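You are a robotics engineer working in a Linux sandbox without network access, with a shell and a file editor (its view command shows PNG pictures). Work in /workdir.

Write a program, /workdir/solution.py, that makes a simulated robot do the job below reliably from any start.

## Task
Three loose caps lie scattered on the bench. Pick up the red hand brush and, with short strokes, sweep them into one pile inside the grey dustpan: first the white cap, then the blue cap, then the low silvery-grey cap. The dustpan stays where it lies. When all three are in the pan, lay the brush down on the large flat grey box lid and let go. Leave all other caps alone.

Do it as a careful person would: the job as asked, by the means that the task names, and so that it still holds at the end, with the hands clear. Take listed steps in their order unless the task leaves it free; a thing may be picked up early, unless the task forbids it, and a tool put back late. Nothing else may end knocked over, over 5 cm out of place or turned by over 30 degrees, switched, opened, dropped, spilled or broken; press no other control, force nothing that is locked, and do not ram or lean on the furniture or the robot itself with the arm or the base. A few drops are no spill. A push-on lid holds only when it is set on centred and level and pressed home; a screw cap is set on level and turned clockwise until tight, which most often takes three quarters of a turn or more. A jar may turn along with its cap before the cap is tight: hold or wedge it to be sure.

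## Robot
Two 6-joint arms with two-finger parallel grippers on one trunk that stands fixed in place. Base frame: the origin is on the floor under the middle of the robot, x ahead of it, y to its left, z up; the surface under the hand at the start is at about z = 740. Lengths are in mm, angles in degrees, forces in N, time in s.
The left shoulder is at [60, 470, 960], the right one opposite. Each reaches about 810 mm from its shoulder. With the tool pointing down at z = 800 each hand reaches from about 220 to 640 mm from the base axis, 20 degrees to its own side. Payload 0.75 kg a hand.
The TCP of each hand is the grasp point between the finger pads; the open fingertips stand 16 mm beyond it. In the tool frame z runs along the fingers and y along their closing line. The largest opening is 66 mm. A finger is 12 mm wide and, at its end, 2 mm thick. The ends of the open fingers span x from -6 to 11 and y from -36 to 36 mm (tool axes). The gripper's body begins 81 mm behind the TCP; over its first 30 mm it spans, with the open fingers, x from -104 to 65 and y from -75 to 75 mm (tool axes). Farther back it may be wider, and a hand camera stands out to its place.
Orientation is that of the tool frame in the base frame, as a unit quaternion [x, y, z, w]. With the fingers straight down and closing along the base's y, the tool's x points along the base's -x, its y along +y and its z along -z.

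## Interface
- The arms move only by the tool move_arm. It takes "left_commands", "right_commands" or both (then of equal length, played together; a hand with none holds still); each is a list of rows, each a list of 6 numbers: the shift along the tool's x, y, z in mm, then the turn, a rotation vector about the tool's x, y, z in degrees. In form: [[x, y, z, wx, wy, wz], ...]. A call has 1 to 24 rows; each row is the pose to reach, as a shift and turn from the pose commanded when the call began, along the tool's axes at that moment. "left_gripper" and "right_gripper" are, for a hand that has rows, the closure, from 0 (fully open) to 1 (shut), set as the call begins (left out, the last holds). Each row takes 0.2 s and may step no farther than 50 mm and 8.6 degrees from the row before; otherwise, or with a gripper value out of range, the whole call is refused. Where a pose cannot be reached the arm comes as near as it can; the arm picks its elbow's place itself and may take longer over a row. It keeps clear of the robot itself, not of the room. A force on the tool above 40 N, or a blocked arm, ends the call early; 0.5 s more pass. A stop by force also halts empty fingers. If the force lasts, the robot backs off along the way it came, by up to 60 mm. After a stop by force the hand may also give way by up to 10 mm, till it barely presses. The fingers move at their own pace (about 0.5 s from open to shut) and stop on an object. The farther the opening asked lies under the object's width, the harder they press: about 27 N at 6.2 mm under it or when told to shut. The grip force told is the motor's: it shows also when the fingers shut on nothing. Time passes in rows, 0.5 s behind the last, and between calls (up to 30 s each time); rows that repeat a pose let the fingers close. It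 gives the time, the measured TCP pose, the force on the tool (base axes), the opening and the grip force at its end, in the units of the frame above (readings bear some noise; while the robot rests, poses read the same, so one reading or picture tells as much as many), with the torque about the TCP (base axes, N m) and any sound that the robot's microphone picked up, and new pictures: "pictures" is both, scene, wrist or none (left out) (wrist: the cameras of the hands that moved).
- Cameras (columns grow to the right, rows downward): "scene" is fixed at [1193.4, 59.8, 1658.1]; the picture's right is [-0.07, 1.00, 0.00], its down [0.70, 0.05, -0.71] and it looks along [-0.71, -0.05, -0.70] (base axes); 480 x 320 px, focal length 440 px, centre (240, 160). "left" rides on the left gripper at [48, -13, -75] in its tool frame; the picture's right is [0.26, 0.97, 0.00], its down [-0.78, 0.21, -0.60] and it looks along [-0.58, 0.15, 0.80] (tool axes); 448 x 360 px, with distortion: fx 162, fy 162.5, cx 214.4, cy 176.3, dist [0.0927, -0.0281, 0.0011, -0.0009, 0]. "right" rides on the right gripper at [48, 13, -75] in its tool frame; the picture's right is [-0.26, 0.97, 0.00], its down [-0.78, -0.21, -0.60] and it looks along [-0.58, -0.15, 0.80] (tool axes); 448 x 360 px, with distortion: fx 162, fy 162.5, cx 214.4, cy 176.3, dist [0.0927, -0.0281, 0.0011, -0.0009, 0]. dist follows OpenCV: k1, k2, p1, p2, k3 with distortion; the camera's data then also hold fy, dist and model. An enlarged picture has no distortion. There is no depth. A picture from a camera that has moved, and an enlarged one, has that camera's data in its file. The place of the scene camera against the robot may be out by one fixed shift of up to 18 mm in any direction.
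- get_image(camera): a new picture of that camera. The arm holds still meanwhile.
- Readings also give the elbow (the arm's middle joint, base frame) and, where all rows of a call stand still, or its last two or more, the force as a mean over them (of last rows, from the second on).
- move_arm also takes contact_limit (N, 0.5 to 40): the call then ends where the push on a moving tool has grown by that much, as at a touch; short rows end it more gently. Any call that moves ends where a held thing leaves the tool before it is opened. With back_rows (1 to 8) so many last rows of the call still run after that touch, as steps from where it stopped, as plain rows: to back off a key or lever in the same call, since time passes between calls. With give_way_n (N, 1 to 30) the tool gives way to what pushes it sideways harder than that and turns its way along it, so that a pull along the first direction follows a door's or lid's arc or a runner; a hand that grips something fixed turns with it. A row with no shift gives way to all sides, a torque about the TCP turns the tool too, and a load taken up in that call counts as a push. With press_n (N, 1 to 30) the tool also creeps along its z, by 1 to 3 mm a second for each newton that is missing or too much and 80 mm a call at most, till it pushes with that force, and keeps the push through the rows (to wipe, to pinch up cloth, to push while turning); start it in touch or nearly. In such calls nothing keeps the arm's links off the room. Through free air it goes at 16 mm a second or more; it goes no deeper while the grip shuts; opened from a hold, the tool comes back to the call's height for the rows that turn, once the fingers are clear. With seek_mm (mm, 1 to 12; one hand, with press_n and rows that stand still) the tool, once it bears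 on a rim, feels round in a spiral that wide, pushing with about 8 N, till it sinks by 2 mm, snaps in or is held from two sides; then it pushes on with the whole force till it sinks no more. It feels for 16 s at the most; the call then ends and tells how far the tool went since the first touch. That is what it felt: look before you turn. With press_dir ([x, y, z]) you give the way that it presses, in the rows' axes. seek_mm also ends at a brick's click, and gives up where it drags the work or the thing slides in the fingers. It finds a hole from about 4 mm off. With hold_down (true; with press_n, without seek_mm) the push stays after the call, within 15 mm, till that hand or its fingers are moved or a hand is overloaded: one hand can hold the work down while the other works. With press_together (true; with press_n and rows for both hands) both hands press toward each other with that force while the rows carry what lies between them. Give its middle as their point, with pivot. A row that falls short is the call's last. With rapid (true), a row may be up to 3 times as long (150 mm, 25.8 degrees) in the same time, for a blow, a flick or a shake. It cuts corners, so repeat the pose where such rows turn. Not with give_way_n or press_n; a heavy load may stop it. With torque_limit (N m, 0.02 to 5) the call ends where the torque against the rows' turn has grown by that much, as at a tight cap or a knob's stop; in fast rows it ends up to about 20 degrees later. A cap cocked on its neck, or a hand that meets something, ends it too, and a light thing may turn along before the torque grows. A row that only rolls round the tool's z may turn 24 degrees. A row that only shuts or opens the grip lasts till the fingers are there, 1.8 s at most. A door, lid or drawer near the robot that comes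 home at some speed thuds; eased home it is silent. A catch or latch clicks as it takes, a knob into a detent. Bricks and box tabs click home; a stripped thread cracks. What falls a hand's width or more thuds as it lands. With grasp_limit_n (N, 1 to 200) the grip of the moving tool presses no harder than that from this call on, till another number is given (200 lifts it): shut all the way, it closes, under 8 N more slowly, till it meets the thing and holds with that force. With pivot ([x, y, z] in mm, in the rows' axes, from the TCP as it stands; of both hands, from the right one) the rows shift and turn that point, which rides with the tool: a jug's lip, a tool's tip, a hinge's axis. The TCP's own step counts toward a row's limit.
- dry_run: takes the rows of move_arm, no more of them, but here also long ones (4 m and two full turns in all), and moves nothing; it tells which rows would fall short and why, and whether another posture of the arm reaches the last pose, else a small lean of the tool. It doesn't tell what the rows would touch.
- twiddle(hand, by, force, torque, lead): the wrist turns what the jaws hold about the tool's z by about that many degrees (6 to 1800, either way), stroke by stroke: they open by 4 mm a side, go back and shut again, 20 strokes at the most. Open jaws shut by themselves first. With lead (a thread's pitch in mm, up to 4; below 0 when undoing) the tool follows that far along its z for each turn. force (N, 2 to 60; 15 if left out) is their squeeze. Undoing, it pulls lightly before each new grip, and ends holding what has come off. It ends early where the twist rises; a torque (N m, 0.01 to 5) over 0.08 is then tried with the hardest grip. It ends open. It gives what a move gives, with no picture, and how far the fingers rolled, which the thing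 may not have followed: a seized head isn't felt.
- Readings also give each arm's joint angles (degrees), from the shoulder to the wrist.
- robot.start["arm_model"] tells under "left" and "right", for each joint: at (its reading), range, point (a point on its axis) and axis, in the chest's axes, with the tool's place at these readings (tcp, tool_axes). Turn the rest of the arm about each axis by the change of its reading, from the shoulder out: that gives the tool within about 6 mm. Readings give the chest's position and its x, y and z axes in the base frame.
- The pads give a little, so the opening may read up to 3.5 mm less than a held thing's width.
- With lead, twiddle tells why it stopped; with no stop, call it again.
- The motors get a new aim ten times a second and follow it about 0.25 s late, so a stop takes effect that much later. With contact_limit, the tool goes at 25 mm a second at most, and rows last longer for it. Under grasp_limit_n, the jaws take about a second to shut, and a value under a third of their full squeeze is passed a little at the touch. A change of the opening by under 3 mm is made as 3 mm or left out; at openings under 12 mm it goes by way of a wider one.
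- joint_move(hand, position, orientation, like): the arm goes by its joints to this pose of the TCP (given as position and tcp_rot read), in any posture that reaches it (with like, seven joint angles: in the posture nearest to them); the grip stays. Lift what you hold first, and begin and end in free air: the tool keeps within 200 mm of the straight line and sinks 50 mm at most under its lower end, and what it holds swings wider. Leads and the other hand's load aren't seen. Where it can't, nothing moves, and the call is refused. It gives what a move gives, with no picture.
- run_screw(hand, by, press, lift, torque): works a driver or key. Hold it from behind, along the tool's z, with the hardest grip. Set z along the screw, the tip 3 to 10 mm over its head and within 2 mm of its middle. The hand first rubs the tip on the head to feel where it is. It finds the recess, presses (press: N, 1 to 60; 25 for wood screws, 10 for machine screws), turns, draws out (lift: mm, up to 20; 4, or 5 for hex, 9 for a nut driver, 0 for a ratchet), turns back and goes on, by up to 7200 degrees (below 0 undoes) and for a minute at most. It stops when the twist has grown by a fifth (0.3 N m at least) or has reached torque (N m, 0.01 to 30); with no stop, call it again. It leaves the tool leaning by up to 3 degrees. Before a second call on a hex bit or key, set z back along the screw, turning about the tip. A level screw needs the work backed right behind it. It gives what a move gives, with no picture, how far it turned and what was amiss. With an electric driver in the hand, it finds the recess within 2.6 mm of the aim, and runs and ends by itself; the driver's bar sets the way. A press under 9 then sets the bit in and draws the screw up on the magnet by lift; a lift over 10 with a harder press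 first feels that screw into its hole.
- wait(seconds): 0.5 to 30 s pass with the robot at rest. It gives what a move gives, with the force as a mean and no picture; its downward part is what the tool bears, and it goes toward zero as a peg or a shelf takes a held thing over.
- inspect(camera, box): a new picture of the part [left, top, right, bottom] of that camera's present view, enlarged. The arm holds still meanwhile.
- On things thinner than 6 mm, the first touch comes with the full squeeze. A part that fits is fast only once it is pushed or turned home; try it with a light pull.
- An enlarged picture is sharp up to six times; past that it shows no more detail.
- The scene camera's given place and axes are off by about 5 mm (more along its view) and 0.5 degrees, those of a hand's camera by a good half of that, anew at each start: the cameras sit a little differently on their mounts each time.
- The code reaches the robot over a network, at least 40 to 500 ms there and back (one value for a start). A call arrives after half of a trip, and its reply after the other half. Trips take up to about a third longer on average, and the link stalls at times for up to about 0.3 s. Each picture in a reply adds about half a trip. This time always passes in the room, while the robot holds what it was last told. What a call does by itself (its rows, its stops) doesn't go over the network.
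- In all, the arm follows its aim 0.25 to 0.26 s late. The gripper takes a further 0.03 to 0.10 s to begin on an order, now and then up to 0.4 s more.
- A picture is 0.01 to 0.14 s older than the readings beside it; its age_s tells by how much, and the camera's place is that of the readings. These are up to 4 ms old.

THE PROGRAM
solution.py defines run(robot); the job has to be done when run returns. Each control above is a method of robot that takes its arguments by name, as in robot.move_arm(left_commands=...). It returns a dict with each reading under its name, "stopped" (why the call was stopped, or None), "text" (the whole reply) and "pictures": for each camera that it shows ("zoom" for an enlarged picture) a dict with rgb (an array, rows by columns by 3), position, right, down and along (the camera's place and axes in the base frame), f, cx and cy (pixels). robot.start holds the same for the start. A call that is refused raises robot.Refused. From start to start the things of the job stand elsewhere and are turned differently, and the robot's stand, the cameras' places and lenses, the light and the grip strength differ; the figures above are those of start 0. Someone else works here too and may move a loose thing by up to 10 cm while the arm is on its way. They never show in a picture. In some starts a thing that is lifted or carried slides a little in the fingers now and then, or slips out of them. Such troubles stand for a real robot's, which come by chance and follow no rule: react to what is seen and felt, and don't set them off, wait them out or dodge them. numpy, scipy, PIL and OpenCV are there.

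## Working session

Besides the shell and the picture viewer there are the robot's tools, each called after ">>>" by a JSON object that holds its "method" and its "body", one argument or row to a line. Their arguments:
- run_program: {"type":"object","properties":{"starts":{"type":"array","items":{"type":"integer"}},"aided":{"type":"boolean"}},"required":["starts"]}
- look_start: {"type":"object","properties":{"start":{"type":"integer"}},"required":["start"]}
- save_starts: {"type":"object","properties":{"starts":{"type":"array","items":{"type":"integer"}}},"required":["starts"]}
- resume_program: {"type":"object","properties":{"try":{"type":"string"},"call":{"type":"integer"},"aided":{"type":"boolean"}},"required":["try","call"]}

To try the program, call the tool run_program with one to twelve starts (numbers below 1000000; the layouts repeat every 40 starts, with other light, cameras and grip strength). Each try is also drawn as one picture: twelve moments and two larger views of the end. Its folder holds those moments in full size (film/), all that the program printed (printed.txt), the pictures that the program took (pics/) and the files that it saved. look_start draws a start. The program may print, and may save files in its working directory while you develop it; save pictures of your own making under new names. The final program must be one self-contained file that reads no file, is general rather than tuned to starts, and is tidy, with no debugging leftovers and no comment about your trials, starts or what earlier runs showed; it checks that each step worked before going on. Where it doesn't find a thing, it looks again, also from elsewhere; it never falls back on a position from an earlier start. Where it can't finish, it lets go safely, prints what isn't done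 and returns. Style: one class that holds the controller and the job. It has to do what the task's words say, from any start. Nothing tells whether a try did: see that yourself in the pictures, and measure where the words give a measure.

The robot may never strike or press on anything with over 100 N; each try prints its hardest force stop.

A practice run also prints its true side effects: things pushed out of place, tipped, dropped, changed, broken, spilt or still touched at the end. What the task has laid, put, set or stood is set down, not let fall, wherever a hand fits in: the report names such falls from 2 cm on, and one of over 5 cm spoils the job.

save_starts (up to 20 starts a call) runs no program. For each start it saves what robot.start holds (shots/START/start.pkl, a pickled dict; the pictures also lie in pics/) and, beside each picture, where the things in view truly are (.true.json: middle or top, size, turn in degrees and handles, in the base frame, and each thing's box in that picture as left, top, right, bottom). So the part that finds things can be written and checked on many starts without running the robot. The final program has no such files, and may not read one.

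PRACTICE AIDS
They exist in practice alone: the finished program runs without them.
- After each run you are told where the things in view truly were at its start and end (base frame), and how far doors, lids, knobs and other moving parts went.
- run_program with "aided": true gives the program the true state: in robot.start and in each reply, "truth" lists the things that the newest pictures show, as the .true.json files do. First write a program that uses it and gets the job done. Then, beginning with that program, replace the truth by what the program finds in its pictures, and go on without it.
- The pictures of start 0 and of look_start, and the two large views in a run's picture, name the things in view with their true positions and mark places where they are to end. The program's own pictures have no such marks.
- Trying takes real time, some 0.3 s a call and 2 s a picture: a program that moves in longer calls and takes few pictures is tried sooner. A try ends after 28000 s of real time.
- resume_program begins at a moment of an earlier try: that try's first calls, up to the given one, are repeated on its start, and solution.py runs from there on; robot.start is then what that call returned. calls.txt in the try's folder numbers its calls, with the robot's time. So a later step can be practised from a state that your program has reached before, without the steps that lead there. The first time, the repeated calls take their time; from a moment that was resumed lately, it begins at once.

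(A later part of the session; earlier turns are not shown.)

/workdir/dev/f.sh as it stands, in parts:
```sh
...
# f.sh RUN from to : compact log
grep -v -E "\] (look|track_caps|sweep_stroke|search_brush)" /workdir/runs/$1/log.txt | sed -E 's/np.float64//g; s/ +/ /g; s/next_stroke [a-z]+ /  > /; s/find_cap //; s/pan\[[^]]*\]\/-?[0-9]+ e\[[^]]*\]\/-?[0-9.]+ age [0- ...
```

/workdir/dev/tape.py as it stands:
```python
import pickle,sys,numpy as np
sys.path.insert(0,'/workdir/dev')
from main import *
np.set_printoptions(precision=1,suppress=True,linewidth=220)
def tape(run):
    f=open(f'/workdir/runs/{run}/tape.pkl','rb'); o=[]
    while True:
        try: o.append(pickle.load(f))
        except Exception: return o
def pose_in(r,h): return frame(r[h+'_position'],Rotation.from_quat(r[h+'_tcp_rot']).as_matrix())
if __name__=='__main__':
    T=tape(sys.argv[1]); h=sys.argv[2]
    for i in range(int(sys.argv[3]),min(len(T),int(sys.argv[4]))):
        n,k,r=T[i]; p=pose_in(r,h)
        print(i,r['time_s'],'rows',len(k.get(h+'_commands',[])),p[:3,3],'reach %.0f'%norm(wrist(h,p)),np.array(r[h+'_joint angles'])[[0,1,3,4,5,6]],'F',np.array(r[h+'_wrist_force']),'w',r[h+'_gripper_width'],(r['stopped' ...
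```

```bash
cd /workdir && cat src/a_head.py
```

```text
"""Sweep three caps into a dustpan with a hand brush, then lay the brush on the box lid.

The hand cameras keep a map of the bench in a Kalman filter, which also learns by how much the
joints differ from their readings. The left hand sweeps: after every stroke it looks at the cap
and plans the rest of the way anew. The right hand fetches the brush and lays it on the lid.

Lengths are in mm, angles in radians, poses are 4 x 4 matrices in the base frame. The brush's
frame has its origin on the bristle tips under its middle and x toward its head. The pan's frame
has its origin in the middle of the lip's edge and x into the pan.
"""
from itertools import permutations, product
from types import SimpleNamespace as Record

import cv2
import numpy as np
from scipy.spatial.transform import Rotation

DEG = np.pi / 180
ALL_ROUND = np.arange(0, 360, 4) * DEG

# The arms.
SIDE = {"left": 1.0, "right": -1.0}
UPPER_ARM, UPPER_BEND, FOREARM, HAND = np.hypot(59.55, 300), np.arctan2(59.55, 300), 300.0, 199.7
REACH, EASY_REACH, LEAST_RADIUS = 596.0, 520.0, 215.0  # of the wrist, from the shoulder
JOINT_LOW = np.array([-170, -100, 8, -100, 12, -162]) * DEG
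JOINT_HIGH = np.array([170, 66, 170, 100, 122, 162]) * DEG
JOINT_STOPS = np.array([[-174, -103, 3, -174, -104, -174], [174, 69, 177, 174, 125, 174]]) * DEG
FRICTION = np.array([0.17, 0.58, 0.5, 0.2, 0.22, 0.24]) * DEG  # dead band of each joint
FRICTION_BY_LOAD = np.array([0, 0.075, 0, 0.05, 0.1, 0]) * DEG  # its growth for each N m
SAG = np.array([0, 0.165, 0.09, 0.6, 0.4, 0]) * DEG  # give that the readings show, for each N m
FLEX = np.array([0, -0.03, 0.05, 0.1, 0.7, 0]) * DEG  # give that they don't show
STALL_LOAD, MOST_LOAD = 12.35, 11.9  # N m: under which a shoulder can't rise, and the most it is given
PLATFORM_X, PLATFORM_TOP = 175.0, 833.0  # front and top of the robot's own platform

# The things.
BENCH, BENCH_DEPTH = 740.0, 715.0
CAPS = {"white": 26.0, "blue": 26.0, "grey": 17.0}  # heights, in the order of sweeping
CAP_RADIUS = 29.0
PAN_DEPTH, PAN_HALF, PAN_LIP, PAN_LENGTH = 219.0, 122.5, 46.0, 343.0
LID_HALF, LID_HEIGHT = np.array([159.0, 119.0]), 18.0
HANDLE_HEIGHT, HANDLE_RADIUS, TUFT_TIP = 63.0, 11.0, 136.0
BRUSH_WEIGHT, BRUSH_MIDDLE = 2.8, (30, 0, 50)  # N, and where it acts
# The ways in which the brush can rest (on its bristles, either side, its back): height, pitch, roll.
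RESTS = [(0, 0, 0), (18, 0, 90 * DEG), (18, 0, -90 * DEG), (69, 3.4 * DEG, np.pi)]

# The work.
TRANSIT = 848.0  # the lowest point of a travelling hand or brush stays above this
GRIP_ALONG, GRIP_HEIGHT, GRIP_TILT = -42.0, 61.0, 40 * DEG  # the handle's end then rests under the camera
WIDTH = {"left": 21.5, "right": 35.0}  # of the brush where each hand takes it
EASY_SWEEP = 730.0  # from the shoulder; the right hand pushes a cap toward the left till it is this near
HOVER = 2.0  # of the bristles over the bench
SOFT_GRIP = 10.0  # N: in such a grip the brush swings by its weight
HEAD_ARM = 142 - GRIP_ALONG  # from the fingers to the end of the head
MOST_SLIDE = 9.0  # once the brush has slid this far in the fingers, it is set down and taken anew
DIPPED = 128.0  # the place along the brush of a cap that its tip dips into
RUN_UP, LONGEST = 20.0, 120.0  # of a stroke
LIP_GAP, FLICK_FROM, FLICK_TO = 15.0, -50.0, 16.0  # measured from where the cap meets the lip
OVER_LIP = -22.0  # a cap whose middle is deeper than this has mounted the lip
# Ways to hold the brush to a cap: quarter turns from its heading to the stroke, place along it, pitch, roll.
# In the last ones its tip dips into the cap and drags it, for places with no room beside the cap.
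HOLDS = np.array([(side, along, pitch * DEG, roll * DEG) for side in (1, -1) for roll in (0, 14, -14, 28, -28)
                  for along, pitch in ((25, 3), (60, 3), (92, 3), (116, 3), (116, 14), (120, 25))]
                 + [(side / 3, DIPPED, pitch * DEG, 0) for side in range(-5, 7) for pitch in (18, 28)])
DRAGS = HOLDS[:, 1] == DIPPED
CELL, LEVELS = 2.5, np.array([0, 18, 26, 34, 42, 50, 58, 66])  # of the map of free room
CORNER, CELLS = np.array([-200.0, -1000.0]), (600, 840)

# The filter's state: six numbers for each entry.
SLOT = {name: slice(6 * i, 6 * i + 6) for i, name in enumerate(
    ["left", "right", "left camera", "right camera", "wobble", "bench", "pan", "lid", "brush", *CAPS])}
JOINT_SPREAD = np.array([1.0, 0.45, 0.45, 2.3, 1.4, 2.0]) * DEG
MOUNT_SPREAD = np.array([2.2, 2.2, 3.5, 0.25 * DEG, 0.25 * DEG, 0.25 * DEG])
WOBBLE_SPREAD = np.array([0.15, 0.08, 0.08, 0.25, 0.2, 0.1]) * DEG


def rot_x(a):
    c, s = np.cos(a), np.sin(a)
    return np.array([[1, 0, 0], [0, c, -s], [0, s, c]])


def rot_y(a):
    c, s = np.cos(a), np.sin(a)
    return np.array([[c, 0, s], [0, 1, 0], [-s, 0, c]])


def rot_z(a):
    c, s = np.cos(a), np.sin(a)
    return np.array([[c, -s, 0], [s, c, 0], [0, 0, 1]])


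def frame(position, axes=np.eye(3)):
    pose = np.eye(4)
    pose[:3, :3], pose[:3, 3] = axes, position
    return pose


def place(state):
    """The pose for x, y, z, yaw, pitch, roll."""
    return frame(state[:3], rot_z(state[3]) @ rot_y(state[4]) @ rot_x(state[5]))


def tool(position, heading, tilt, roll=0.0):
    """A tool pose with the fingers pointing down, and forward along the heading by tilt."""
    return frame(position, rot_z(heading) @ rot_x(roll) @ rot_y(np.pi - tilt))


def shifted(pose, by):
    return frame(pose[:3, 3] + by, pose[:3, :3])


def raised(pose, by):
    return shifted(pose, [0, 0, by])


def tipped(pose, angle):
    return pose @ frame([0, 0, 0], rot_y(angle))


def apply(pose, points):
    return np.asarray(points, float) @ pose[:3, :3].T + pose[:3, 3]


def local(pose, points):
    return (np.asarray(points, float) - pose[:3, 3]) @ pose[:3, :3]


def way(angle):
    return np.array([np.cos(angle), np.sin(angle), 0.0])


def wrap(angle):
    return (angle + np.pi) % (2 * np.pi) - np.pi


def norm(vectors):
    return np.linalg.norm(vectors, axis=-1)


def turn_between(a, b):
    return Rotation.from_matrix(a[:3, :3].T @ b[:3, :3]).as_rotvec()


def grid(low, high, step, z):
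    x, y = np.meshgrid(np.arange(low[0], high[0], step), np.arange(low[1], high[1], step), indexing="ij")
    return np.stack([x, y, np.full_like(x, z)], -1).astype(float)


def shoulder(hand):
    return np.array([60, 470 * SIDE[hand], 960])


def from_shoulder(hand, points):
    return norm((points - shoulder(hand))[..., :2])


def wrist(hand, pose):
    """The place of the wrist as seen from the shoulder."""
    return pose[:3, 3] - HAND * pose[:3, 2] - shoulder(hand)


def links(hand, q):
    """The axes of turret, forearm, wrist and tool, and the places of elbow and wrist."""
    mirror = -SIDE[hand]
    turret = rot_z(mirror * q[0])
    fore = turret @ rot_y(q[1] + q[2])
    rolled = fore @ rot_z(mirror * q[3])
    elbow = turret @ rot_y(q[1] + UPPER_BEND)[:, 2] * UPPER_ARM
    return turret, fore, rolled, rolled @ rot_y(q[4]) @ rot_z(mirror * q[5]), elbow, elbow + FOREARM * fore[:, 2]


def forward(hand, q):
    *_, axes, _, centre = links(hand, q)
    return frame(shoulder(hand) + centre + HAND * axes[:, 2], axes)


def inverse(hand, pose):
    """The joint angles for a pose; beyond reach, those of the stretched arm."""
    mirror, w = -SIDE[hand], wrist(hand, pose)
    azimuth = np.arctan2(w[1], w[0])
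    cosine = np.clip((w @ w - UPPER_ARM ** 2 - FOREARM ** 2) / (2 * UPPER_ARM * FOREARM), -1, 1)
    bend = np.arccos(cosine)
    lean = np.arctan2(norm(w[:2]), w[2]) - np.arctan2(FOREARM * np.sin(bend), UPPER_ARM + FOREARM * cosine)
    rest = (rot_z(azimuth) @ rot_y(lean + bend)).T @ pose[:3, :3]
    return np.array([mirror * azimuth, lean - UPPER_BEND, bend + UPPER_BEND,
                     mirror * np.arctan2(rest[1, 2], rest[0, 2]), np.arccos(np.clip(rest[2, 2], -1, 1)),
                     mirror * np.arctan2(rest[2, 1], -rest[2, 0])])


def gravity(hand, q):
    """The torque of the arm's weight about each joint, in N m."""
    turret, fore, rolled, axes, elbow, centre = links(hand, q)
    masses = np.array([0.8, 0.8, 0.9])
    places = np.array([0.6 * elbow, elbow + 150 * fore[:, 2], centre + axes @ [-15, 0, 85]])
    joints = [(turret[:, 2], 0, 0), (turret[:, 1], 0, 0), (turret[:, 1], elbow, 1),
              (-SIDE[hand] * fore[:, 2], elbow, 2), (rolled[:, 1], centre, 2), (-SIDE[hand] * axes[:, 2], centre, 2)]
    levers = [(axis, masses[first:] @ (places[first:] - pivot)) for axis, pivot, first in joints]
    return 9.81e-3 * np.array([axis[1] * lever[0] - axis[0] * lever[1] for axis, lever in levers])


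def shoulder_load(hand, pose, grip, x=0.0, y=0.0):
    """The torque, in N m, with which the shoulder bears arm and brush when the pose is shifted by x and y."""
    wx, wy, wz = wrist(hand, pose).tolist()
    radius = np.maximum(np.hypot(x + wx, y + wy), 1)
    elbow = UPPER_ARM * np.cos(np.arccos(np.minimum(np.hypot(radius, wz) / 605.8, 1)) + np.arctan2(wz, radius))
    weight, moment = 12.75, 8.83 * pose[:3, :3] @ [-15, 0, 85]
    if grip is not None:
        weight, moment = weight + BRUSH_WEIGHT, moment + BRUSH_WEIGHT * pose[:3, :3] @ (local(grip, BRUSH_MIDDLE) + [0, 0, HAND])
    return (8.63 * elbow + weight * radius + (float(moment[0]) * (x + wx) + float(moment[1]) * (y + wy)) / radius) / 1000


def platform_gap(point):
    """How far a point 55 mm behind the fingers is from where the robot's platform stops the hand."""
    return point[0] - PLATFORM_X - np.sqrt(np.maximum(0, 68 ** 2 - np.maximum(0, point[2] - PLATFORM_TOP) ** 2))


def reachable(hand, pose, grip=None):
    """Whether the hand can go to a pose and back, with the brush if a grip is given."""
    w, q, corner = wrist(hand, pose), inverse(hand, pose), apply(pose, (-104, 0, -81))
    return bool(norm(w) <= REACH and norm(w[:2]) >= LEAST_RADIUS and (q > JOINT_LOW).all() and (q < JOINT_HIGH).all()
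                and platform_gap(pose[:3, 3] - 55 * pose[:3, 2]) > 0 and shoulder_load(hand, pose, grip) < MOST_LOAD
                and (corner[0] > PLATFORM_X + 12 or corner[2] > PLATFORM_TOP + 12))


def with_wrist(hand, pose, reach, z):
    """The pose, shifted so that the wrist is this far from the shoulder and this high above it."""
    w = wrist(hand, pose)
    return shifted(pose, [*(w[:2] * (np.sqrt(max(reach ** 2 - z ** 2, 1e4)) / norm(w[:2]) - 1)), z - w[2]])


def lifted(hand, pose, by):
    """The pose, raised; by a stretched arm on an arc about the shoulder, the elbow opening a little."""
    w = wrist(hand, pose)
    reach = min(norm(w + [0, 0, by]), 570) if norm(w) < EASY_REACH else min(norm(w) + by / 30, REACH + 5)
    return with_wrist(hand, pose, reach, w[2] + by)


def draw_in(hand, start, goal):
    """Poses by which a stretched arm first raises its shoulder and only then bends its elbow.

    If it did both at once, the joints' friction would read as a force great enough to stop it.
    """
    last, path = inverse(hand, goal), [start]
    while inverse(hand, path[-1])[1] > last[1] - 0.5 * DEG and len(path) < 13:
        path.append(lifted(hand, start, 32 * len(path)))
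    corner = inverse(hand, path[-1])
    count = int(np.ceil(norm(path[-1][:3, 3] - goal[:3, 3]) / 38))
    return path[1:] + [forward(hand, q) for q in np.linspace(corner, last, count + 1)[1:]]


def straight(start, end, mm, degrees, least=1):
    """Poses along the straight line, without its start, in steps of at most mm and degrees."""
    shift, turn = end[:3, 3] - start[:3, 3], turn_between(start, end)
    count = int(np.ceil(max(1, least, norm(shift) / mm, norm(turn) / DEG / degrees)))
    return [frame(start[:3, 3] + t * shift, start[:3, :3] @ Rotation.from_rotvec(t * turn).as_matrix())
            for t in np.arange(1, count + 1) / count]


def swing(hand, start, end):
    """Poses along an arc round the shoulder, on which the hand never turns through its stop."""
    def split(pose):
        w = wrist(hand, pose)
        azimuth, heading = np.arctan2(w[1], w[0]), np.arctan2(-pose[0, 1], pose[1, 1])
        return np.array([norm(w[:2]), azimuth, w[2], wrap(heading - azimuth)]), rot_z(-heading) @ pose[:3, :3]

    def at(t):
        radius, azimuth, z, heading = a + t * (b - a)
        axes = rot_z(azimuth + heading) @ lean_a @ Rotation.from_rotvec(t * turn).as_matrix()
        return frame(shoulder(hand) + radius * way(azimuth) + [0, 0, z] + HAND * axes[:, 2], axes)

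    (a, lean_a), (b, lean_b) = split(start), split(end)
    turn = turn_between(lean_a, lean_b)
    coarse = [at(t) for t in np.linspace(0, 1, 7)]
    pace = max(max(norm(q[:3, 3] - p[:3, 3]) / 42, norm(turn_between(p, q)) / DEG / 7.3)
               for p, q in zip(coarse, coarse[1:]))
    count = max(1, int(np.ceil(6 * pace)))
    return [at(t) for t in np.arange(1, count + 1) / count]


# The tool's pose in the brush's frame as each hand sweeps: the left holds the handle, the right the head.
GRIP = {"left": tool([GRIP_ALONG, 0, GRIP_HEIGHT], 0, GRIP_TILT), "right": tool([20, 0, 52], 0, 28 * DEG)}
# Grips on the head by which the right hand can carry the brush, the plainest first.
HEAD_GRIPS = [tool([along, 0, 52], turn * DEG, tilt * DEG, roll * DEG) for tilt, along, roll, turn in
              sorted(product((0, 15, -15, 30, -30), (30, 48, 12), (0, 10, -10), (0, 180)),
                     key=lambda o: abs(o[0] - 5) / 15 + abs(o[1] - 30) / 12 + abs(o[2]) / 4 + o[3] / 900)]


def pinch(along, z, facing, tilt, roll=0.0):
    """The tool's pose when its fingertips hold the handle here; facing -1 puts the camera on the head's side."""
    axes = rot_x(roll) @ tool([0, 0, 0], np.pi * (facing < 0), facing * tilt)[:3, :3]
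    return frame([along, 0, z] - 7 * axes[:, 2], axes)


def rolling(along, side, facing, tilt):
    """Tool poses, over the footprint of a brush on this side, that roll it onto its back.

    The hand takes the square handle over its corners, so that it leans first one way, then the other.
    """
    return [shifted(pinch(along, 22, facing, tilt, side * (a - 135 * DEG)), [0, side * 17 * np.cos(a), 0])
            for a in np.linspace(94, 176, 15) * DEG]


def eased(hand, grip):
    """The grip as the fingers shut or open: the left hand tips forward, to keep its camera off the handle."""
    return tipped(grip, 7 * DEG * (hand == "left"))


def body_points(grip, opening):
    """Upright discs (x, y, lowest z, radius), in the brush's frame, that cover the brush and the hand."""
    brush = [(x, 0, z, r) for x in (-8, 20, 48, 75, 100, 124) for z, r in ((0, 16), (50, 19))]
    brush += [(x, 0, 52, 12) for x in (-45, -75, -105, -132)] + [(131, 0, 64, 15)]
    hand = [(0, opening / 2 + 8, 16, 8), (58, 25, -72, 14), (30, 72, -81, 10)]
    return np.array(brush + [(*apply(grip, (x, side * y, z)), r) for x, y, z, r in hand for side in (1, -1)])


def brush_at_cap(direction, hold, height):
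    """The brush's pose as it pushes a cap of this height that lies on the bench at x = y = 0."""
    side, along, pitch, roll = hold
    heading = direction - side * np.pi / 2
    behind, z = CAP_RADIUS + 12 + height * np.tan(max(0, -roll)), 12 * abs(np.sin(roll))
    if along == DIPPED:
        behind, z = 0, max(1, height - 5 - 37 * np.tan(pitch))
    tip = (TUFT_TIP - along) * way(heading) - behind * way(direction) + [0, 0, BENCH + z]
    return frame(tip, rot_z(heading) @ rot_x(side * roll) @ rot_y(pitch)) @ frame([-TUFT_TIP, 0, 0])


def cell_offsets(vectors):
    return np.rint(vectors[..., :2] / CELL).astype(int) @ [CELLS[1], 1]


def cells_at(points):
    return cell_offsets(np.clip(points[..., :2] - CORNER, 0, CELL * (np.array(CELLS) - 1)))


def level_at(z):
    """The index of the map of free room that holds for a point at this height, with a margin."""
    return np.maximum(np.searchsorted(LEVELS, z - BENCH - 5, "right") - 1, 0)


def crowding(room):
    """The price of passing something this close."""
    return np.where(room < 2, np.inf, 2.5 * (np.maximum(0, 26 - room) / 18) ** 2)


def free_mask(hand, holding, shape, middle):
    """The part of a hand camera's picture that its own fingers and the brush don't hide."""
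    if holding:
        corners = [(-240, -5), (5, -5), (-42, 95), (-42, 122), (-240, 130)]
    else:
        corners = [(-240, -5), (240, -5), (240, 212), (55, 143), (40, 160), (55, 260), (-85, 260), (-45, 140),
                   (-45, 113), (-240, 113)]
    polygon = np.array([(middle + SIDE[hand] * column, row) for column, row in corners], np.int32)
    mask = cv2.fillPoly(np.zeros(shape, np.uint8), [polygon], 1)
    mask[:2], mask[:, :2], mask[:, -2:] = 0, 0, 0
    return mask


def project(lens, camera, points):
    """The pixels of points; far outside the picture for those behind or beside the camera."""
    seen = local(camera, points)
    x, y = np.moveaxis(seen[..., :2] / np.maximum(seen[..., 2:], 1e-3), -1, 0)
    k1, k2, p1, p2, k3 = lens.dist
    r2 = np.minimum(x * x + y * y, 3.2)
    gain = 1 + r2 * (k1 + r2 * (k2 + r2 * k3))
    x, y = np.clip(x, -3, 3), np.clip(y, -3, 3)
    bent = [x * gain + 2 * p1 * x * y + p2 * (r2 + 2 * x * x), y * gain + p1 * (r2 + 2 * y * y) + 2 * p2 * x * y]
    return np.stack(bent, -1) * lens.focal + lens.centre


def sample(image, pixels):
    """The picture's values at an array of pixels, rows by columns by 2."""
    return cv2.remap(image, pixels.astype(np.float32), None, cv2.INTER_LINEAR, borderMode=cv2.BORDER_REPLICATE)


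def grazed(vertices, direction, eye):
    """The two vertices on the outline of a convex prism, each with its outward direction."""
    side = np.cross(direction, vertices.mean(0) - eye)
    side /= norm(side)
    bearing = ((vertices - eye) @ side) / ((vertices - eye) @ np.cross(side, direction))
    return (vertices[bearing.argmax()], side), (vertices[bearing.argmin()], -side)


def brush_edges(eye):
    angles = np.arange(0, 360, 20) * DEG
    round_ = HANDLE_RADIUS * np.column_stack([0 * angles, np.cos(angles), np.sin(angles)]) + [0, 0, HANDLE_HEIGHT]
    block = np.array(list(product([0], [-17.5, 17.5], [52, 64])))
    axis, edges, bare = np.array([1.0, 0, 0]), [], eye[2] > 52 - 0.8 * abs(eye[1])
    for section, first, last, count in ((round_, -125, -40, 10), (block, -15, 100, 12)):
        edges += [(p + first * axis, p + last * axis, out, count) for p, out in grazed(section, axis, eye)
                  if eye[2] > 20 or section is round_ or (p[1] * eye[1] > 1500 and out[2] > 0)]
    butt = np.array([(-142, 0, HANDLE_HEIGHT), *(round_ - 132 * axis)])
    for end, sign in ((butt, -1), (block * [1, 0.7, 1] + 141 * axis, 1))[:1 + bare]:
        across = np.cross(axis, end.mean(0) - eye)
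        across /= norm(across)
        p, out = max(grazed(end, across, eye), key=lambda found: sign * found[1][0])
        p = p - across * ((p - end.mean(0)) @ across)
        edges.append((p - 3 * across, p + 3 * across, out, 5))
    return edges


def pan_edges(eye):
    edges = [((0, -116, 0.5), (0, 116, 0.5), (1, 0, 0), 24), ((PAN_LIP, -108, 5), (PAN_LIP, 108, 5), (-1, 0, 0), 22)]
    if eye[0] < 170:
        edges.append(((216, -100, 3), (216, 100, 3), (1, 0, 0), 10))
    if eye[0] > 270:
        edges.append(((219, -112, 0), (219, 112, 0), (-1, 0, 0), 10))
    for side in (1, -1):
        edges.append(((4, 121 * side, 2), (30, 121 * side, 4), (0, -side, 0), 6))
        if eye[1] * side < 60:
            edges.append(((70, 120 * side, 3), (190, 120 * side, 3), (0, side, 0), 6))
        if eye[1] * side > 180:
            edges.append(((70, 122 * side, 0), (210, 122 * side, 0), (0, -side, 0), 6))
    return edges


def lid_edges(_eye):
    edges = []
    for axis, side in product((0, 1), (1, -1)):
        out, along = side * np.eye(3)[axis], np.eye(3)[1 - axis] * (LID_HALF[1 - axis] - 20)
        middle = out * (LID_HALF[axis] - 1) + [0, 0, LID_HEIGHT - 1]
        edges.append((middle - along, middle + along, out, 14))
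    return edges


def bench_edges(_eye):
    return [((15, 0, 0), (650, 0, 0), (0, 1, 0), 36), ((0, -15, 0), (0, -1000, 0), (-1, 0, 0), 44)]


# For an eye at a place in the thing's frame: its edges as start, end, way to the darker (for the
# brush: less red) side and number of samples. The bench's origin is its near left corner.
EDGES = {"brush": brush_edges, "pan": pan_edges, "lid": lid_edges, "bench": bench_edges}


def edge_samples(name, eye):
    """Points on a thing's edges, with the edge's direction and the way to its darker side at each."""
    edges = EDGES[name](eye)
    counts = [edge[3] for edge in edges]
    along = np.array([np.subtract(end, start) for start, end, _, _ in edges], float)
    return (np.concatenate([np.linspace(start, end, count) for start, end, _, count in edges]),
            np.repeat(along / norm(along)[:, None], counts, 0), np.repeat([edge[2] for edge in edges], counts, 0))


def ring_response(image, free, step):
    """How well the edges of a plan view agree with a cap's circle round each place, up to 1."""
    image = cv2.GaussianBlur(image, (0, 0), 0.6)
    gx, gy = np.gradient(image, axis=0), np.gradient(image, axis=1)
    xx, yy, xy = (gx * gx).mean(-1), (gy * gy).mean(-1), (gx * gy).mean(-1)
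    weight = free / (xx + yy + 0.012 ** 2)
    offsets = grid((-36, -36), (37, 37), step, 0)
    ring = np.exp(-0.5 * ((norm(offsets) - CAP_RADIUS + 0.5) / 2) ** 2)
    ring, twice = ring / ring.sum(), 2 * np.arctan2(offsets[..., 1], offsets[..., 0])
    return sum(cv2.filter2D((part * weight).astype(np.float32), -1, ring * wave, borderType=cv2.BORDER_CONSTANT)
               for part, wave in ((xx - yy, np.cos(twice)), (2 * xy, np.sin(twice))))


def peaks(score, least, apart, most):
    """The indices of the best local maxima above least."""
    found = np.argwhere((score >= cv2.dilate(score, np.ones((2 * apart + 1,) * 2))) & (score > least))
    return sorted(map(tuple, found), key=lambda index: -score[index])[:most]
```

```bash
cd /workdir && cat src/b_move.py; cat src/d_look.py
```

```text
class Sweeper:
    """The controller and the job. InterruptedError ends a step that went wrong, RuntimeError the job."""

    def __init__(self, robot):
        self.robot, self.reply = robot, robot.start
        self.state = np.zeros(6 * len(SLOT))
        self.cov = np.zeros((len(self.state),) * 2)
        self.found, self.lens = set(), {}
        self.sent, self.bias = {}, {}  # the pose last commanded, and what each joint has fallen short of it
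        for hand in SIDE:
            self.reset(hand, 0, JOINT_SPREAD)
            self.reset(hand + " camera", 0, MOUNT_SPREAD)
            self.rebase(hand)
        self.reset("wobble", 0, WOBBLE_SPREAD)
        self.holder, self.grip = None, None  # the hand with the brush, and its pose in the brush's frame
        self.seats = []  # how each picture showed the brush in the left hand
        self.pan_age, self.route, self.stroke = 0, None, None
        self.doubts, self.stuck = np.zeros(len(HOLDS)), set()  # each hold's added price; hands that found no stroke
        self.swept, self.laid = [], False

    # ---------------------------------------------------------------- moving

    def reading(self, hand):
        return frame(self.reply[hand + "_position"], Rotation.from_quat(self.reply[hand + "_tcp_rot"]).as_matrix())

    def opening(self, hand):
        return self.reply[hand + "_gripper_width"]

    def pose(self, hand):
        """Where the tool truly is."""
        q = inverse(hand, self.reading(hand))
        return forward(hand, q + self.state[SLOT[hand]] + FLEX * gravity(hand, q))

    def rebase(self, hand):
        """At the start and after a stop, the command is the pose that holds the arm where it is."""
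        q = inverse(hand, self.reading(hand))
        self.sent[hand], self.bias[hand] = forward(hand, q - 0.75 * SAG * gravity(hand, q)), np.zeros(6)

    def anchor(self, hand):
        """After a row that fell short the command is unknown; a small move by the joints gives a known one."""
        pose = raised(forward(hand, np.clip(inverse(hand, self.reading(hand)), JOINT_LOW, JOINT_HIGH)), 15)
        try:
            self.reply = self.robot.joint_move(hand=hand, position=pose[:3, 3].tolist(),
                                               orientation=Rotation.from_matrix(pose[:3, :3]).as_quat().tolist(),
                                               like=self.reply[hand + "_joint angles"])
        except self.robot.Refused:
            return
        if self.reply["stopped"]:
            self.rebase(hand)
        else:
            self.sent[hand] = pose

    def play(self, paths, pictures=False, **options):
        """Command these poses, one to a row."""
        count = max(map(len, paths.values()))
        paths = {hand: path + path[-1:] * (count - len(path)) for hand, path in paths.items()}
        for first in range(0, count, 24):
            call = dict(options)
            for hand, path in paths.items():
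                start, part = self.sent[hand], path[first:first + 24]
                call[hand + "_commands"] = [[*local(start, pose[:3, 3]).tolist(),
                                             *(turn_between(start, pose) / DEG).tolist()] for pose in part]
            if pictures and first + 24 >= count:
                call["pictures"] = "wrist"
            self.reply = self.robot.move_arm(**call)
            stopped, short = self.reply["stopped"], "out of reach" in self.reply["text"]
            for hand, path in paths.items():
                self.sent[hand] = path[first:first + 24][-1]
                if stopped or short:
                    self.rebase(hand)
                if short:
                    self.anchor(hand)
            if self.holder and self.opening(self.holder) < 8:
                self.note_fall()
                raise InterruptedError("the brush left the hand")
            if stopped or short:
                raise InterruptedError(stopped or "a pose was out of reach")

    def move(self, paths, touching=False, **options):
        """Take the tools through these true poses, leading each joint by its sag and friction."""
        mm, degrees = (149, 25) if options.get("rapid") else (49, 8.5)
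        rows, ends = {}, {}
        for hand, path in paths.items():
            q, bias = inverse(hand, self.reading(hand)), self.bias[hand]
            load = gravity(hand, q)
            band = FRICTION + FRICTION_BY_LOAD * abs(load)
            pull = np.clip((inverse(hand, self.sent[hand]) + SAG * load + bias - q) / band, -1, 1)
            rows[hand] = [self.sent[hand]]
            for pose in path:
                aim = np.clip(inverse(hand, pose), JOINT_LOW - 2 * DEG, JOINT_HIGH + 2 * DEG)
                load = gravity(hand, aim)
                aim -= self.state[SLOT[hand]] + FLEX * load
                pull = np.clip(pull + (aim - q) / (0.08 * DEG), -1, 1)
                if len(rows[hand]) == 1:
                    tensed = forward(hand, q - SAG * gravity(hand, q) - bias + 0.9 * pull * band)
                    rows[hand] += straight(rows[hand][-1], tensed, mm, degrees)
                led = np.clip(aim - SAG * load - bias + pull * (FRICTION + FRICTION_BY_LOAD * abs(load)), *JOINT_STOPS)
                spare = STALL_LOAD - shoulder_load(hand, pose, self.grip if self.holder == hand else None)
                slowed = 1 if options.get("rapid") else (q[1] - aim[1]) / DEG / max(0.8, 2.6 * spare)
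                rows[hand] += straight(rows[hand][-1], forward(hand, led), mm, degrees, slowed)
                q = aim
            ends[hand] = q, abs(pull) > 0.99
        self.play({hand: poses[1:] for hand, poses in rows.items()}, **options)
        for hand, (aim, sliding) in ends.items():
            miss = inverse(hand, self.reading(hand)) - aim
            if not touching and abs(miss).max() < 2.5 * DEG:
                self.bias[hand] = np.clip(self.bias[hand] + 0.5 * sliding * np.clip(miss, -0.01, 0.01), -0.02, 0.02)

    def relax(self, hand):
        """Take the strain out of the arm, so that it stays where it is when the fingers let go."""
        q = inverse(hand, self.reading(hand))
        self.play({hand: straight(self.sent[hand], forward(hand, q - SAG * gravity(hand, q)), 12, 3)})

    def set_grip(self, hand, opening, force=200):
        self.play({hand: [self.sent[hand]] * 3}, grasp_limit_n=force, **{hand + "_gripper": float(1 - opening / 66)})

    def aloft(self, hand, pose):
        """The pose, raised so far that hand and brush pass over everything on the bench."""
        points = np.array([(0, 36, 16), (0, -36, 16), (65, 0, -70), (30, 75, -81), (30, -75, -81)], float)
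        if self.holder == hand:
            points = np.vstack([points, local(self.grip, body_points(self.grip, 0)[:, :3])])
        return lifted(hand, pose, max(0, TRANSIT - apply(pose, points)[:, 2].min()))

    def descent(self, hand, pose):
        """Poses from high over a pose down to it, the last steps short."""
        top = self.aloft(hand, pose)[2, 3] - pose[2, 3]
        return [lifted(hand, pose, z) for z in (130, 100, 70, 44, 24, 10) if z < top] + [pose]

    def flight(self, hand, target):
        """Poses that lead straight up, and then over to high above the target."""
        start, end = self.pose(hand), self.aloft(hand, target)
        top = self.aloft(hand, start)
        rise, near, far = top[2, 3] - start[2, 3], wrist(hand, end), wrist(hand, top)
        if norm(wrist(hand, start)) > EASY_REACH and norm(near) < norm(far) + 3:
            top = with_wrist(hand, top, max(norm(near) - 3, EASY_REACH), max(near[2], far[2]))
            lift = draw_in(hand, start, top)
        elif rise > 15:
            lift = [lifted(hand, start, by) for by in np.linspace(0, rise, int(rise / 36) + 2)[1:]] + [top]
        else:
            lift = []
        return lift + [self.aloft(hand, pose) for pose in swing(hand, top, end)]

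    def fly(self, hand, target, **options):
        """Fly to high above the target, once the other hand is out of the way."""
        self.rest("left" if hand == "right" else "right")
        self.move({hand: self.flight(hand, target)}, **options)

    def rest(self, hand):
        target = tool([330, 540 * SIDE[hand], 1100], 20 * DEG * SIDE[hand], 0)
        if norm(self.pose(hand)[:3, 3] - target[:3, 3]) > 60:
            self.move({hand: self.flight(hand, target)})

    def see_cap(self, name, ring):
        """Update a cap from a ring that was taken for it."""
        view, height = ring.view, CAPS[name] + 1
        rim = ring.rims[CAPS[name]]
        value = np.array([*rim[:2], BENCH, 0, 0, 0])
        if not self.known(name) or norm(rim[:2] - self.spot_of(name)[:2]) > 9:
            self.guess(name, value)
        start = self.state.copy()
        start[SLOT[name]] = value
        pixel = ring.pixels[CAPS[name]]
        state, cov, _, _ = self.solve(view, name, np.array([(0, 0, height)] * 2), pixel, np.eye(2), 1.2, start)
        self.accept(name, state, cov)

    def track_caps(self, view, middle, span):
        """Update the caps that a view shows round a place, and give their names."""
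        rings = self.rings(view, middle[:2] - span, middle[:2] + span)

        def merit(name, ring):
            if ring is None:
                return 0.0
            if (ring.blue > 0.35) != (name == "blue"):
                return -np.inf
            spread = 8 + min(12, np.sqrt(self.cov[SLOT[name], SLOT[name]][0, 0]))
            looks = {"white": 8 * min(0, ring.light - 0.05), "grey": -4 * max(0, ring.light - 0.1), "blue": 2}[name]
            return 16 * (ring.score - 0.36) + looks - np.log1p((norm((ring.spot - self.spot_of(name))[:2]) / spread) ** 2)

        best = max(permutations(rings + [None] * len(CAPS), len(CAPS)), key=lambda pick: sum(map(merit, CAPS, pick)))
        seen = [(name, ring) for name, ring in zip(CAPS, best) if ring]
        for name, ring in seen:
            self.see_cap(name, ring)
        return [name for name, _ in seen]

    def search_caps(self, views):
        """Find the caps anywhere in these views and tell them apart by their colour."""
        groups = []
        rings = [ring for view in views for ring in self.rings(view, np.array([150, -350]), np.array([820, 560]))]
        for ring in sorted(rings, key=lambda ring: -ring.score):
            near = [group for group in groups if norm((group[0].spot - ring.spot)[:2]) < 32]
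            if near:
                near[0].append(ring)
            elif ring.score > 0.52:
                groups.append([ring])
        groups.sort(key=lambda group: -sum(ring.score - 0.4 for ring in group))
        blue = [group for group in groups if group[0].blue > 0.35]
        pale = [group for group in groups if group[0].blue <= 0.35][:2]
        pale.sort(key=lambda group: -min(ring.light for ring in group))
        if not blue or len(pale) < 2:
            return False
        white, grey = (min(ring.light for ring in group) for group in pale)
        if white < grey + 0.08:
            return False
        for name, group in zip(CAPS, (pale[0], blue[0], pale[1])):
            for ring in group:
                self.see_cap(name, ring)
        return True

    # ---------------------------------------------------------------- looking

    def survey(self):
        """Find everything, from more and more places till all is found."""
        rounds = [
            [((380, 330, 1120), 0, 12, (340, -300, 1120), 0, -5), ((500, 330, 1090), 0, 25, (440, -330, 1100), 0, 15),
             ((470, 110, 1040), 0, 20, (380, -380, 1080), 70, 5), ((280, 130, 1100), 0, -10, (380, -280, 1000), 90, 20),
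             ((340, 170, 1090), 0, -5, (430, -280, 1000), 90, 30), ((430, 130, 1000), -90, 30, (380, -330, 1080), -40, 0),
             ((400, 260, 1060), -75, 12, (330, -540, 1100), -20, 0)],
            [((420, 420, 1090), 60, 10, (400, -200, 1050), 40, 10), ((380, 150, 1050), -30, 5, (330, -420, 1150), 0, 0),
             ((280, 90, 1050), -20, -10, (430, -330, 1000), 75, 25), ((560, 300, 1050), -60, 20, (520, -380, 1050), 50, 20),
             ((330, 450, 1150), 0, 0, (420, -540, 1100), 0, 20)]]
        views = []
        for stations in rounds:
            for station in stations:
                targets = {hand: tool(at, heading * DEG, tilt * DEG)
                           for hand, (at, heading, tilt) in zip(SIDE, (station[:3], station[3:]))}
                self.move({hand: self.flight(hand, target) for hand, target in targets.items()}, pictures=True)
                views += [self.view_of(hand) for hand in SIDE]
            left, right = views[0::2], views[1::2]
            if not self.known("pan"):
                self.search(left[-len(stations):], "pan", (520, 300), (300, 320), ALL_ROUND)
            if not self.known("bench"):
                self.search(left, "bench", (210, 500), (80, 220), np.arange(-3, 4) * 2 * DEG)
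            if not self.known("lid"):
                self.search(right, "lid", (560, -300), (220, 300), np.arange(0, 180, 3) * DEG)
                for view, name in product(views, ("lid", "bench")):
                    if self.known(name) and (view.hand == "left") == (name == "lid"):
                        self.track(view, name)
            if not self.known("brush"):
                self.search_brush(right, (360, -280), (240, 340))
            if self.known("bench") and not self.known("white"):
                self.search_caps(views)
            missing = [name for name in (*EDGES, *CAPS) if not self.known(name)]
            if not missing:
                return
        raise RuntimeError("not found: " + ", ".join(missing))

    def viewpoint(self, hand, wanted, welcome, tried):
        """A pose from which the hand's camera sees the wanted points, and if it can the welcome ones."""
        holding, lens, land = self.holder == hand, self.lens[hand], self.terrain(CAPS)
        if holding:
            tilts, heights, aims = (40, 26), (0, 60), ((-0.62, -0.66), (-0.85, -0.58), (-0.5, -0.5), (-0.9, -0.8))
        else:
            tilts, heights, aims = (0, 18, 36), (110, 190), ((0.1, -0.55), (0.5, -0.5), (-0.2, -0.7), (0.05, -0.3))
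        points, middle = np.vstack([wanted, welcome]), wanted.mean(0)
        now, options = inverse(hand, self.pose(hand)), []
        for heading, tilt, height in product(np.arange(0, 360, 15) * DEG, tilts, heights):
            upright = tool(shoulder(hand) * [1, 1, 0] + [250, 0, 0], heading, tilt * DEG)
            upright = raised(upright, self.aloft(hand, upright)[2, 3] + height)
            for x, y in aims:
                camera = upright @ lens.mount
                ray = camera[:3, :3] @ [x * SIDE[hand], y, 1]
                pose = shifted(upright, middle - camera[:3, 3] - ray * (middle[2] - camera[2, 3]) / ray[2])
                if not reachable(hand, pose, self.grip if holding else None):
                    continue
                camera = pose @ lens.mount
                eye = camera[:3, 3]
                seen = sample(lens.free[holding], project(lens, camera, points)[None])[0] > 0
                sight = points + (eye - points) * (np.linspace(3, 50, 30)[:, None, None] / (eye[2] - points[:, 2:]))
                seen &= (land.height[cells_at(sight)] < sight[..., 2] - BENCH).all(0)
                score = 10 * seen[:len(wanted)].mean() + 2.5 * seen[len(wanted):].sum() / max(len(welcome), 1)
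                score -= 0.8 * abs(inverse(hand, pose) - now).max() + norm(eye - middle) / 250
                options.append((score - sum(4 * np.exp(-(norm(eye - other) / 110) ** 2) for other in tried), pose))
        return max(options, key=lambda option: option[0])[1] if options else None

    def look(self, hand, wanted, welcome=np.zeros((0, 3)), tried=None):
        """Take a picture of some points, and update the pan, the lid and the bench from it."""
        pose = self.viewpoint(hand, wanted, welcome, tried or [])
        if pose is None:
            return None
        self.fly(hand, pose, pictures=True)
        view = self.view_of(hand)
        if tried is not None:
            tried.append((pose @ view.lens.mount)[:3, 3])
        self.loosen(hand, WOBBLE_SPREAD / 2)
        self.loosen("pan", [1.5, 1.5, 0, 0.3 * DEG, 0, 0])
        view.seen = {name: self.track(view, name) for name in ("pan", "bench", "lid")}
        self.pan_age = {True: 0, None: self.pan_age + 1, False: np.inf}[view.seen["pan"]]
        self.note_seat(view)
        return view

    def note_seat(self, view):
        """Measure how the brush sits in the left hand, by where its head ends and how wide its handle shows."""
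        if not self.holder == view.hand == "left":
            return
        lens, camera, middle = view.lens, GRIP["left"] @ view.lens.mount, np.array([GRIP_ALONG, 0, HANDLE_HEIGHT])
        slopes = np.arange(24, -40, -0.25) * DEG
        ends = middle + [[rot_y(slope) @ [HEAD_ARM, side, -0.5] for slope in slopes] for side in range(-12, 13, 4)]
        cast = np.median((view.colour - view.grey[..., None])[(view.free > 0) & (view.red < 0.1)], 0)
        red, green, blue = np.moveaxis(sample(view.colour, project(lens, camera, ends)) - cast, -1, 0)
        pink = np.median(red - green - 0.2 * np.maximum(0, green - blue), 0)
        slope = slopes[np.clip(pink - 0.12, -0.1, 0.03).cumsum().argmax()]
        pixels = grid((170, 1), (440, 170), 3, 0)[..., :2].reshape(-1, 2)
        rays = cv2.undistortPoints(((pixels - lens.centre) / lens.focal)[:, None], np.eye(3), np.array(lens.dist))[:, 0]
        rays = np.column_stack([rays, np.ones(len(rays))]) @ camera[:3, :3].T
        votes = np.where(sample(view.red, pixels[None])[0] > 0.25, 1, -0.6)

        def agreement(seat):
            axis, offset = rot_y(slope - seat[0] / HEAD_ARM)[:, 0], middle + [0, seat[1], -seat[0]] - camera[:3, 3]
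            across = np.cross(axis, rays)
            return ((abs(across @ offset) < HANDLE_RADIUS * norm(across)) & (np.cross(across, axis) @ offset > 0)) @ votes

        slide, _ = max(product(range(-12, 27), (-3, -1.5, 0, 1.5, 3)), key=agreement)
        self.seats.append((slope, slide + 3.5))  # the handle's corners make it look that much nearer

    def seat(self):
        """The pitch of the brush in the left hand and how far it has slid down; in doubt, its tip is taken as low."""
        slope, slide = np.maximum(np.median(self.seats[-3:], 0), self.seats[-1])
        return slope - slide / HEAD_ARM, slide

    def lip_points(self):
        return apply(self.pose_of("pan"), list(product((0, PAN_LIP), np.linspace(-118, 118, 7), [8])))

    def find_pan(self, hand):
        views, tried = [], []
        for _ in range(4):
            view = self.look(hand, self.lip_points(), tried=tried)
            if view is None:
                break
            views.append(view)
            if view.seen["pan"]:
                return
        if not views or not self.search(views, "pan", self.spot_of("pan")[:2], (160, 160), ALL_ROUND):
            raise RuntimeError("the dustpan isn't to be seen")
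        self.pan_age = 0

    def find_cap(self, name):
        """Look at a cap: where it should be, then round that place, then all over the bench."""
        last, tried = self.spot_of(name), []
        spots = [last, last] + [last + 100 * way(a * DEG) for a in range(0, 360, 72)]
        spots += sorted(grid((270, -150), (760, 560), 160, BENCH).reshape(-1, 3), key=lambda spot: norm(spot - last))
        ring = np.array([r * way(a * DEG) + [0, 0, z] for r, z in ((29, 10), (48, 26)) for a in range(0, 360, 45)])
        for spot in spots:
            near = norm(spot - self.spot_of("pan")) < 260
            view = self.look("left", spot + ring, self.lip_points()[:None if near else 0], tried)
            if view is not None and name in self.track_caps(view, spot, 170):
                return
        raise RuntimeError(f"the {name} cap isn't to be seen")

    def brush_points(self):
        return apply(self.pose_of("brush"), list(product(np.linspace(-160, 160, 9), (-30, 30), [HANDLE_HEIGHT])))

    def over_lid(self, points):
        return (abs(local(self.pose_of("lid"), points)[..., :2]) < LID_HALF).all(-1)

    def find_brush(self):
        """Look at the brush from two places or more, with the nearer hand, and find out how it lies."""
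        last, views, tried = self.spot_of("brush"), [], []
        points, z = self.brush_points(), BENCH + LID_HEIGHT * self.over_lid(apply(self.pose_of("brush"), BRUSH_MIDDLE))
        for shift in [np.zeros(3)] * 3 + [170 * way(a * DEG) for a in range(0, 360, 60)]:
            view = self.look("left" if (last + shift)[1] > -30 else "right", points + shift, tried=tried)
            views += [view] if view is not None else []
            if len(views) > 1 and self.search_brush(views[-3:], (last + shift)[:2], (170, 170), z):
                return
        self.found.discard("brush")
        self.survey()

    def check_brush(self, hand):
        """Whether the hand sees the brush, its butt too, from close by where the map has it; the map is refined."""
        before, tried = self.spot_of("brush"), []
        self.loosen("brush", [4, 4, 1, 1 * DEG, 0, 0])
        for _ in range(3):
            view = self.look(hand, self.brush_points(), tried=tried)
            if view is None or not self.track(view, "brush") or norm(self.spot_of("brush") - before) > 25:
                return False
            if (self.snap(view, "brush", self.state, 2)[0][:, 0] < -128).sum() > 2:
                break
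        return True
```

```bash
cd /workdir && grep -n -E "trying|stopping|take|put|let_go|clasp|turn_over|roll_over|find_brush|hand_to" runs/053_start257/log.txt | sed -E 's/np.float64//g; s/ +/ /g' | cut -c1-170 | head -60; cat runs/053_start257/printed.txt | tail -20 | cut -c1-200
```

```text
13:[13 46s] take right w 35.8 seat 0/0
14:[26 66s] put brush[ 320 -140]/-90/r0/z0 e[-1 2]/1.0
18:[34 84s] take left w 21.5 seat -2/-4
93:[100 284s] put brush[460 20]/-30/r0/z0 e[-1 2]/1.0
97:[108 302s] take left w 21.6 seat 0/0
216:[204 628s] put brush[400 -20]/0/r0/z0 e[-8 16]/5.0
221:[208 644s] take raised the brush isn't where it was
225:[211 656s] find_brush brush[404 5]/-3/r90/z16 e[-4 41]/2.1
233:[229 715s] find_brush brush[374 252]/107/r-90/z18 e[34 12]/-1.9
239:[237 735s] find_brush brush[361 238]/98/r-90/z17 e[33 3]/-2.5
247:[248 768s] find_brush brush[352 230]/90/r-90/z17 e[33 -2]/-1.9
256:[263 819s] find_brush brush[293 149]/111/r90/z18 e[-46 -16]/3.0
262:[277 852s] find_brush brush[307 155]/110/r90/z16 e[-64 -25]/-1.0
268:[285 872s] find_brush brush[380 186]/114/r180/z70 e[-6 3]/-0.4
274:[325 1018s] put raised the brush left the hand
trying again: the brush isn't where it was
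trying again: the grip missed the brush
trying again: the grip missed the brush
trying again: the brush left the hand
trying again: the grip missed the brush
trying again: a pose was out of reach
trying again: a pose was out of reach
trying again: a pose was out of reach
trying again: a pose was out of reach
stopping: too many tries; not done: the brush isn't on the lid
the hands couldn't withdraw: the brush left the hand
calls 325 swept 3 laid False wall 772
```

```bash
cd /workdir && ls runs/053_start257 runs/053_start257/film; ls runs/053_start257/pics | wc -l; head -c 1500 dev/inhand.py
```

```text
runs/053_start257:
calls.txt
film
film.png
log.txt
pics
printed.txt
solution.py
tape.pkl

runs/053_start257/film:
00_0s.png
01_52s.png
02_76s.png
03_115s.png
04_167s.png
05_241s.png
06_310s.png
07_436s.png
08_610s.png
09_798s.png
10_886s.png
11_1018s.png
254
from tape import *
from scipy.optimize import least_squares
def true_brush(r):
    b=[t for t in r.get("truth",[]) if t["name"]=="hand brush"]
    if not b: return None
    b=b[0]; d=np.array(b["handles"][0])-b["centre"]; ext=b["foot_top_z"][1]-b["foot_top_z"][0]
    def res(v):
        R=rot_z(v[0])@rot_y(v[1])@rot_x(v[2])
        return [*(R@[-85,0,24]-d),(np.arccos(R[2,2])/DEG-b["tilt"]),wrap(v[0]-b["yaw"]*DEG)/DEG,abs(R[2])@[284,36,78]-ext]
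    v=min((least_squares(res,[b["yaw"]*DEG,0.05,r0]) for r0 in (-0.3,0.3,3.1)),key=lambda o:o.cost).x
    R=rot_z(v[0])@rot_y(v[1])@rot_x(v[2]); return frame(b["centre"]-R@[0,0,39],R),v
if __name__=="__main__":
    T=tape(sys.argv[1]); h=sys.argv[2]; last=T[-1][2]["state"]
    for i in range(int(sys.argv[3]),min(len(T),int(sys.argv[4]))):
        r=T[i][2]; t=true_brush(r)
        if t is None or (len(sys.argv)>5 and not r["pictures"]): continue
        q=inverse(h,pose_in(r,h)); p=forward(h,q+last[SLOT[h]]+FLEX*gravity(h,q)); rel=GRIP["left"]@np.linalg.inv(p)@t[0]
        e=Rotation.from_matrix(rel[:3,:3]).as_euler("ZYX")/DEG
        print(i,"%.0fs"%r["time_s"],"brush",t[0][:3,3],"pitch roll",t[1][1:]/DEG,"| in hand ypr",e,"grip at",local(t[0],p[:3,3]),"w",r[h+"_gripper_width"],"pic" if r["pictures"] else "")
```

```bash
cd /workdir && sed -n 205,280p runs/053_start257/log.txt | sed -E 's/np.float64//g; s/ +/ /g' | cut -c1-190
```

```text
[190 591s] next_stroke grey at [65.3 -2.9] dir -77 turn -7 L 15.0 hold [ -1. 60. 3. -28.] price 2.1
[192 598s] sweep_stroke 
[193 601s] look left {'pan': True, 'bench': None, 'lid': None}
[193 601s] track_caps ['white', 'blue', 'grey']
[193 601s] find_cap grey[463 337] e[-6 5] pan[440 406]/-70 e[-13 0]/1.4 age 0 seat -0/6 w 21.6 OFF along -8 side 1
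[193 601s] next_stroke grey at [73.1 -2.7] dir -77 turn -7 L 15.0 hold [ -1. 60. 3. -28.] price 1.4
[195 610s] sweep_stroke 
[196 613s] look left {'pan': True, 'bench': None, 'lid': None}
[196 613s] track_caps ['white', 'blue', 'grey']
[196 613s] find_cap grey[462 333] e[-8 7] pan[439 407]/-70 e[-13 1]/1.4 age 0 seat -1/6 w 21.6 OFF along -11 side -1
[196 613s] next_stroke grey at [77.4 -4. ] stays
[204 628s] put brush[400 -20]/0/r0/z0 e[-8 16]/5.0
[207 638s] look right {'pan': None, 'bench': None, 'lid': True}
[207 638s] find_lid lid[ 536 -338]/90 e[-4 2]/0.1
[208 644s] look right {'pan': None, 'bench': True, 'lid': True}
[208 644s] check_brush right False brush[400 -20]/0/r0/z0 e[-8 16]/5.0
[208 644s] take raised the brush isn't where it was
[210 654s] look left {'pan': None, 'bench': True, 'lid': True}
[211 656s] look left {'pan': None, 'bench': True, 'lid': True}
[211 656s] search_brush [(109, 90), (34, -90), (30, 180)]
[211 656s] find_brush brush[404 5]/-3/r90/z16 e[-4 41]/2.1
[214 669s] look right {'pan': None, 'bench': None, 'lid': True}
[214 669s] find_lid lid[ 536 -337]/90 e[-4 3]/0.3
[216 678s] look left {'pan': None, 'bench': True, 'lid': True}
[216 678s] check_brush left True brush[404 5]/-3/r90/z16 e[-4 41]/2.2
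[228 713s] look left {'pan': True, 'bench': True, 'lid': None}
[229 715s] look left {'pan': True, 'bench': True, 'lid': None}
[229 715s] search_brush [(37, 90), (94, -90), (5, 180)]
[229 715s] find_brush brush[374 252]/107/r-90/z18 e[34 12]/-1.9
[231 719s] look left {'pan': True, 'bench': True, 'lid': None}
[231 719s] check_brush left True brush[373 252]/107/r-90/z17 e[33 12]/-1.9
[236 733s] look left {'pan': None, 'bench': True, 'lid': None}
[237 735s] look left {'pan': None, 'bench': True, 'lid': True}
[237 735s] search_brush [(1, 0), (45, 90), (119, -90)]
[237 735s] find_brush brush[361 238]/98/r-90/z17 e[33 3]/-2.5
[240 746s] look right {'pan': None, 'bench': None, 'lid': True}
[240 746s] find_lid lid[ 536 -337]/90 e[-4 3]/0.3
[242 752s] look left {'pan': True, 'bench': None, 'lid': None}
[242 752s] check_brush left True brush[359 239]/99/r-90/z17 e[31 4]/-2.3
[247 765s] look left {'pan': None, 'bench': True, 'lid': None}
[248 768s] look left {'pan': None, 'bench': True, 'lid': True}
[248 768s] search_brush [(2, 0), (30, 90), (117, -90)]
[248 768s] find_brush brush[352 230]/90/r-90/z17 e[33 -2]/-1.9
[251 779s] look right {'pan': None, 'bench': None, 'lid': True}
[251 779s] find_lid lid[ 535 -338]/90 e[-5 2]/0.2
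[253 786s] look left {'pan': True, 'bench': True, 'lid': None}
[253 786s] check_brush left True brush[351 231]/90/r-90/z18 e[32 -1]/-1.7
 STOPPED 261 stopped in row 16 (left hand): the held thing left
[262 817s] look left {'pan': True, 'bench': True, 'lid': None}
[263 819s] look left {'pan': True, 'bench': None, 'lid': True}
[263 819s] search_brush [(111, 90), (24, -90), (-16, 180)]
[263 819s] find_brush brush[293 149]/111/r90/z18 e[-46 -16]/3.0
[265 824s] look left {'pan': True, 'bench': True, 'lid': True}
[265 824s] check_brush left True brush[293 149]/111/r90/z17 e[-46 -16]/3.1
[276 850s] look left {'pan': True, 'bench': True, 'lid': True}
[277 852s] look left {'pan': True, 'bench': None, 'lid': None}
[277 852s] search_brush [(-2, 0), (59, 90), (46, -90), (50, 180)]
[277 852s] find_brush brush[307 155]/110/r90/z16 e[-64 -25]/-1.0
[279 857s] look left {'pan': None, 'bench': True, 'lid': None}
[279 857s] check_brush left True brush[306 154]/110/r90/z15 e[-65 -26]/-0.7
[284 870s] look left {'pan': True, 'bench': True, 'lid': None}
[285 872s] look left {'pan': True, 'bench': True, 'lid': True}
[285 872s] search_brush [(22, 90), (72, -90), (104, 180)]
[285 872s] find_brush brush[380 186]/114/r180/z70 e[-6 3]/-0.4
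[287 882s] look right {'pan': None, 'bench': None, 'lid': True}
[287 882s] find_lid lid[ 535 -338]/90 e[-5 2]/0.2
[289 888s] look left {'pan': True, 'bench': True, 'lid': None}
[289 888s] check_brush left True brush[379 184]/114/r180/z70 e[-7 1]/-0.0
 STOPPED 325 stopped in row 1 (left hand): the held thing left 
[325 1018s] put raised the brush left the hand
```

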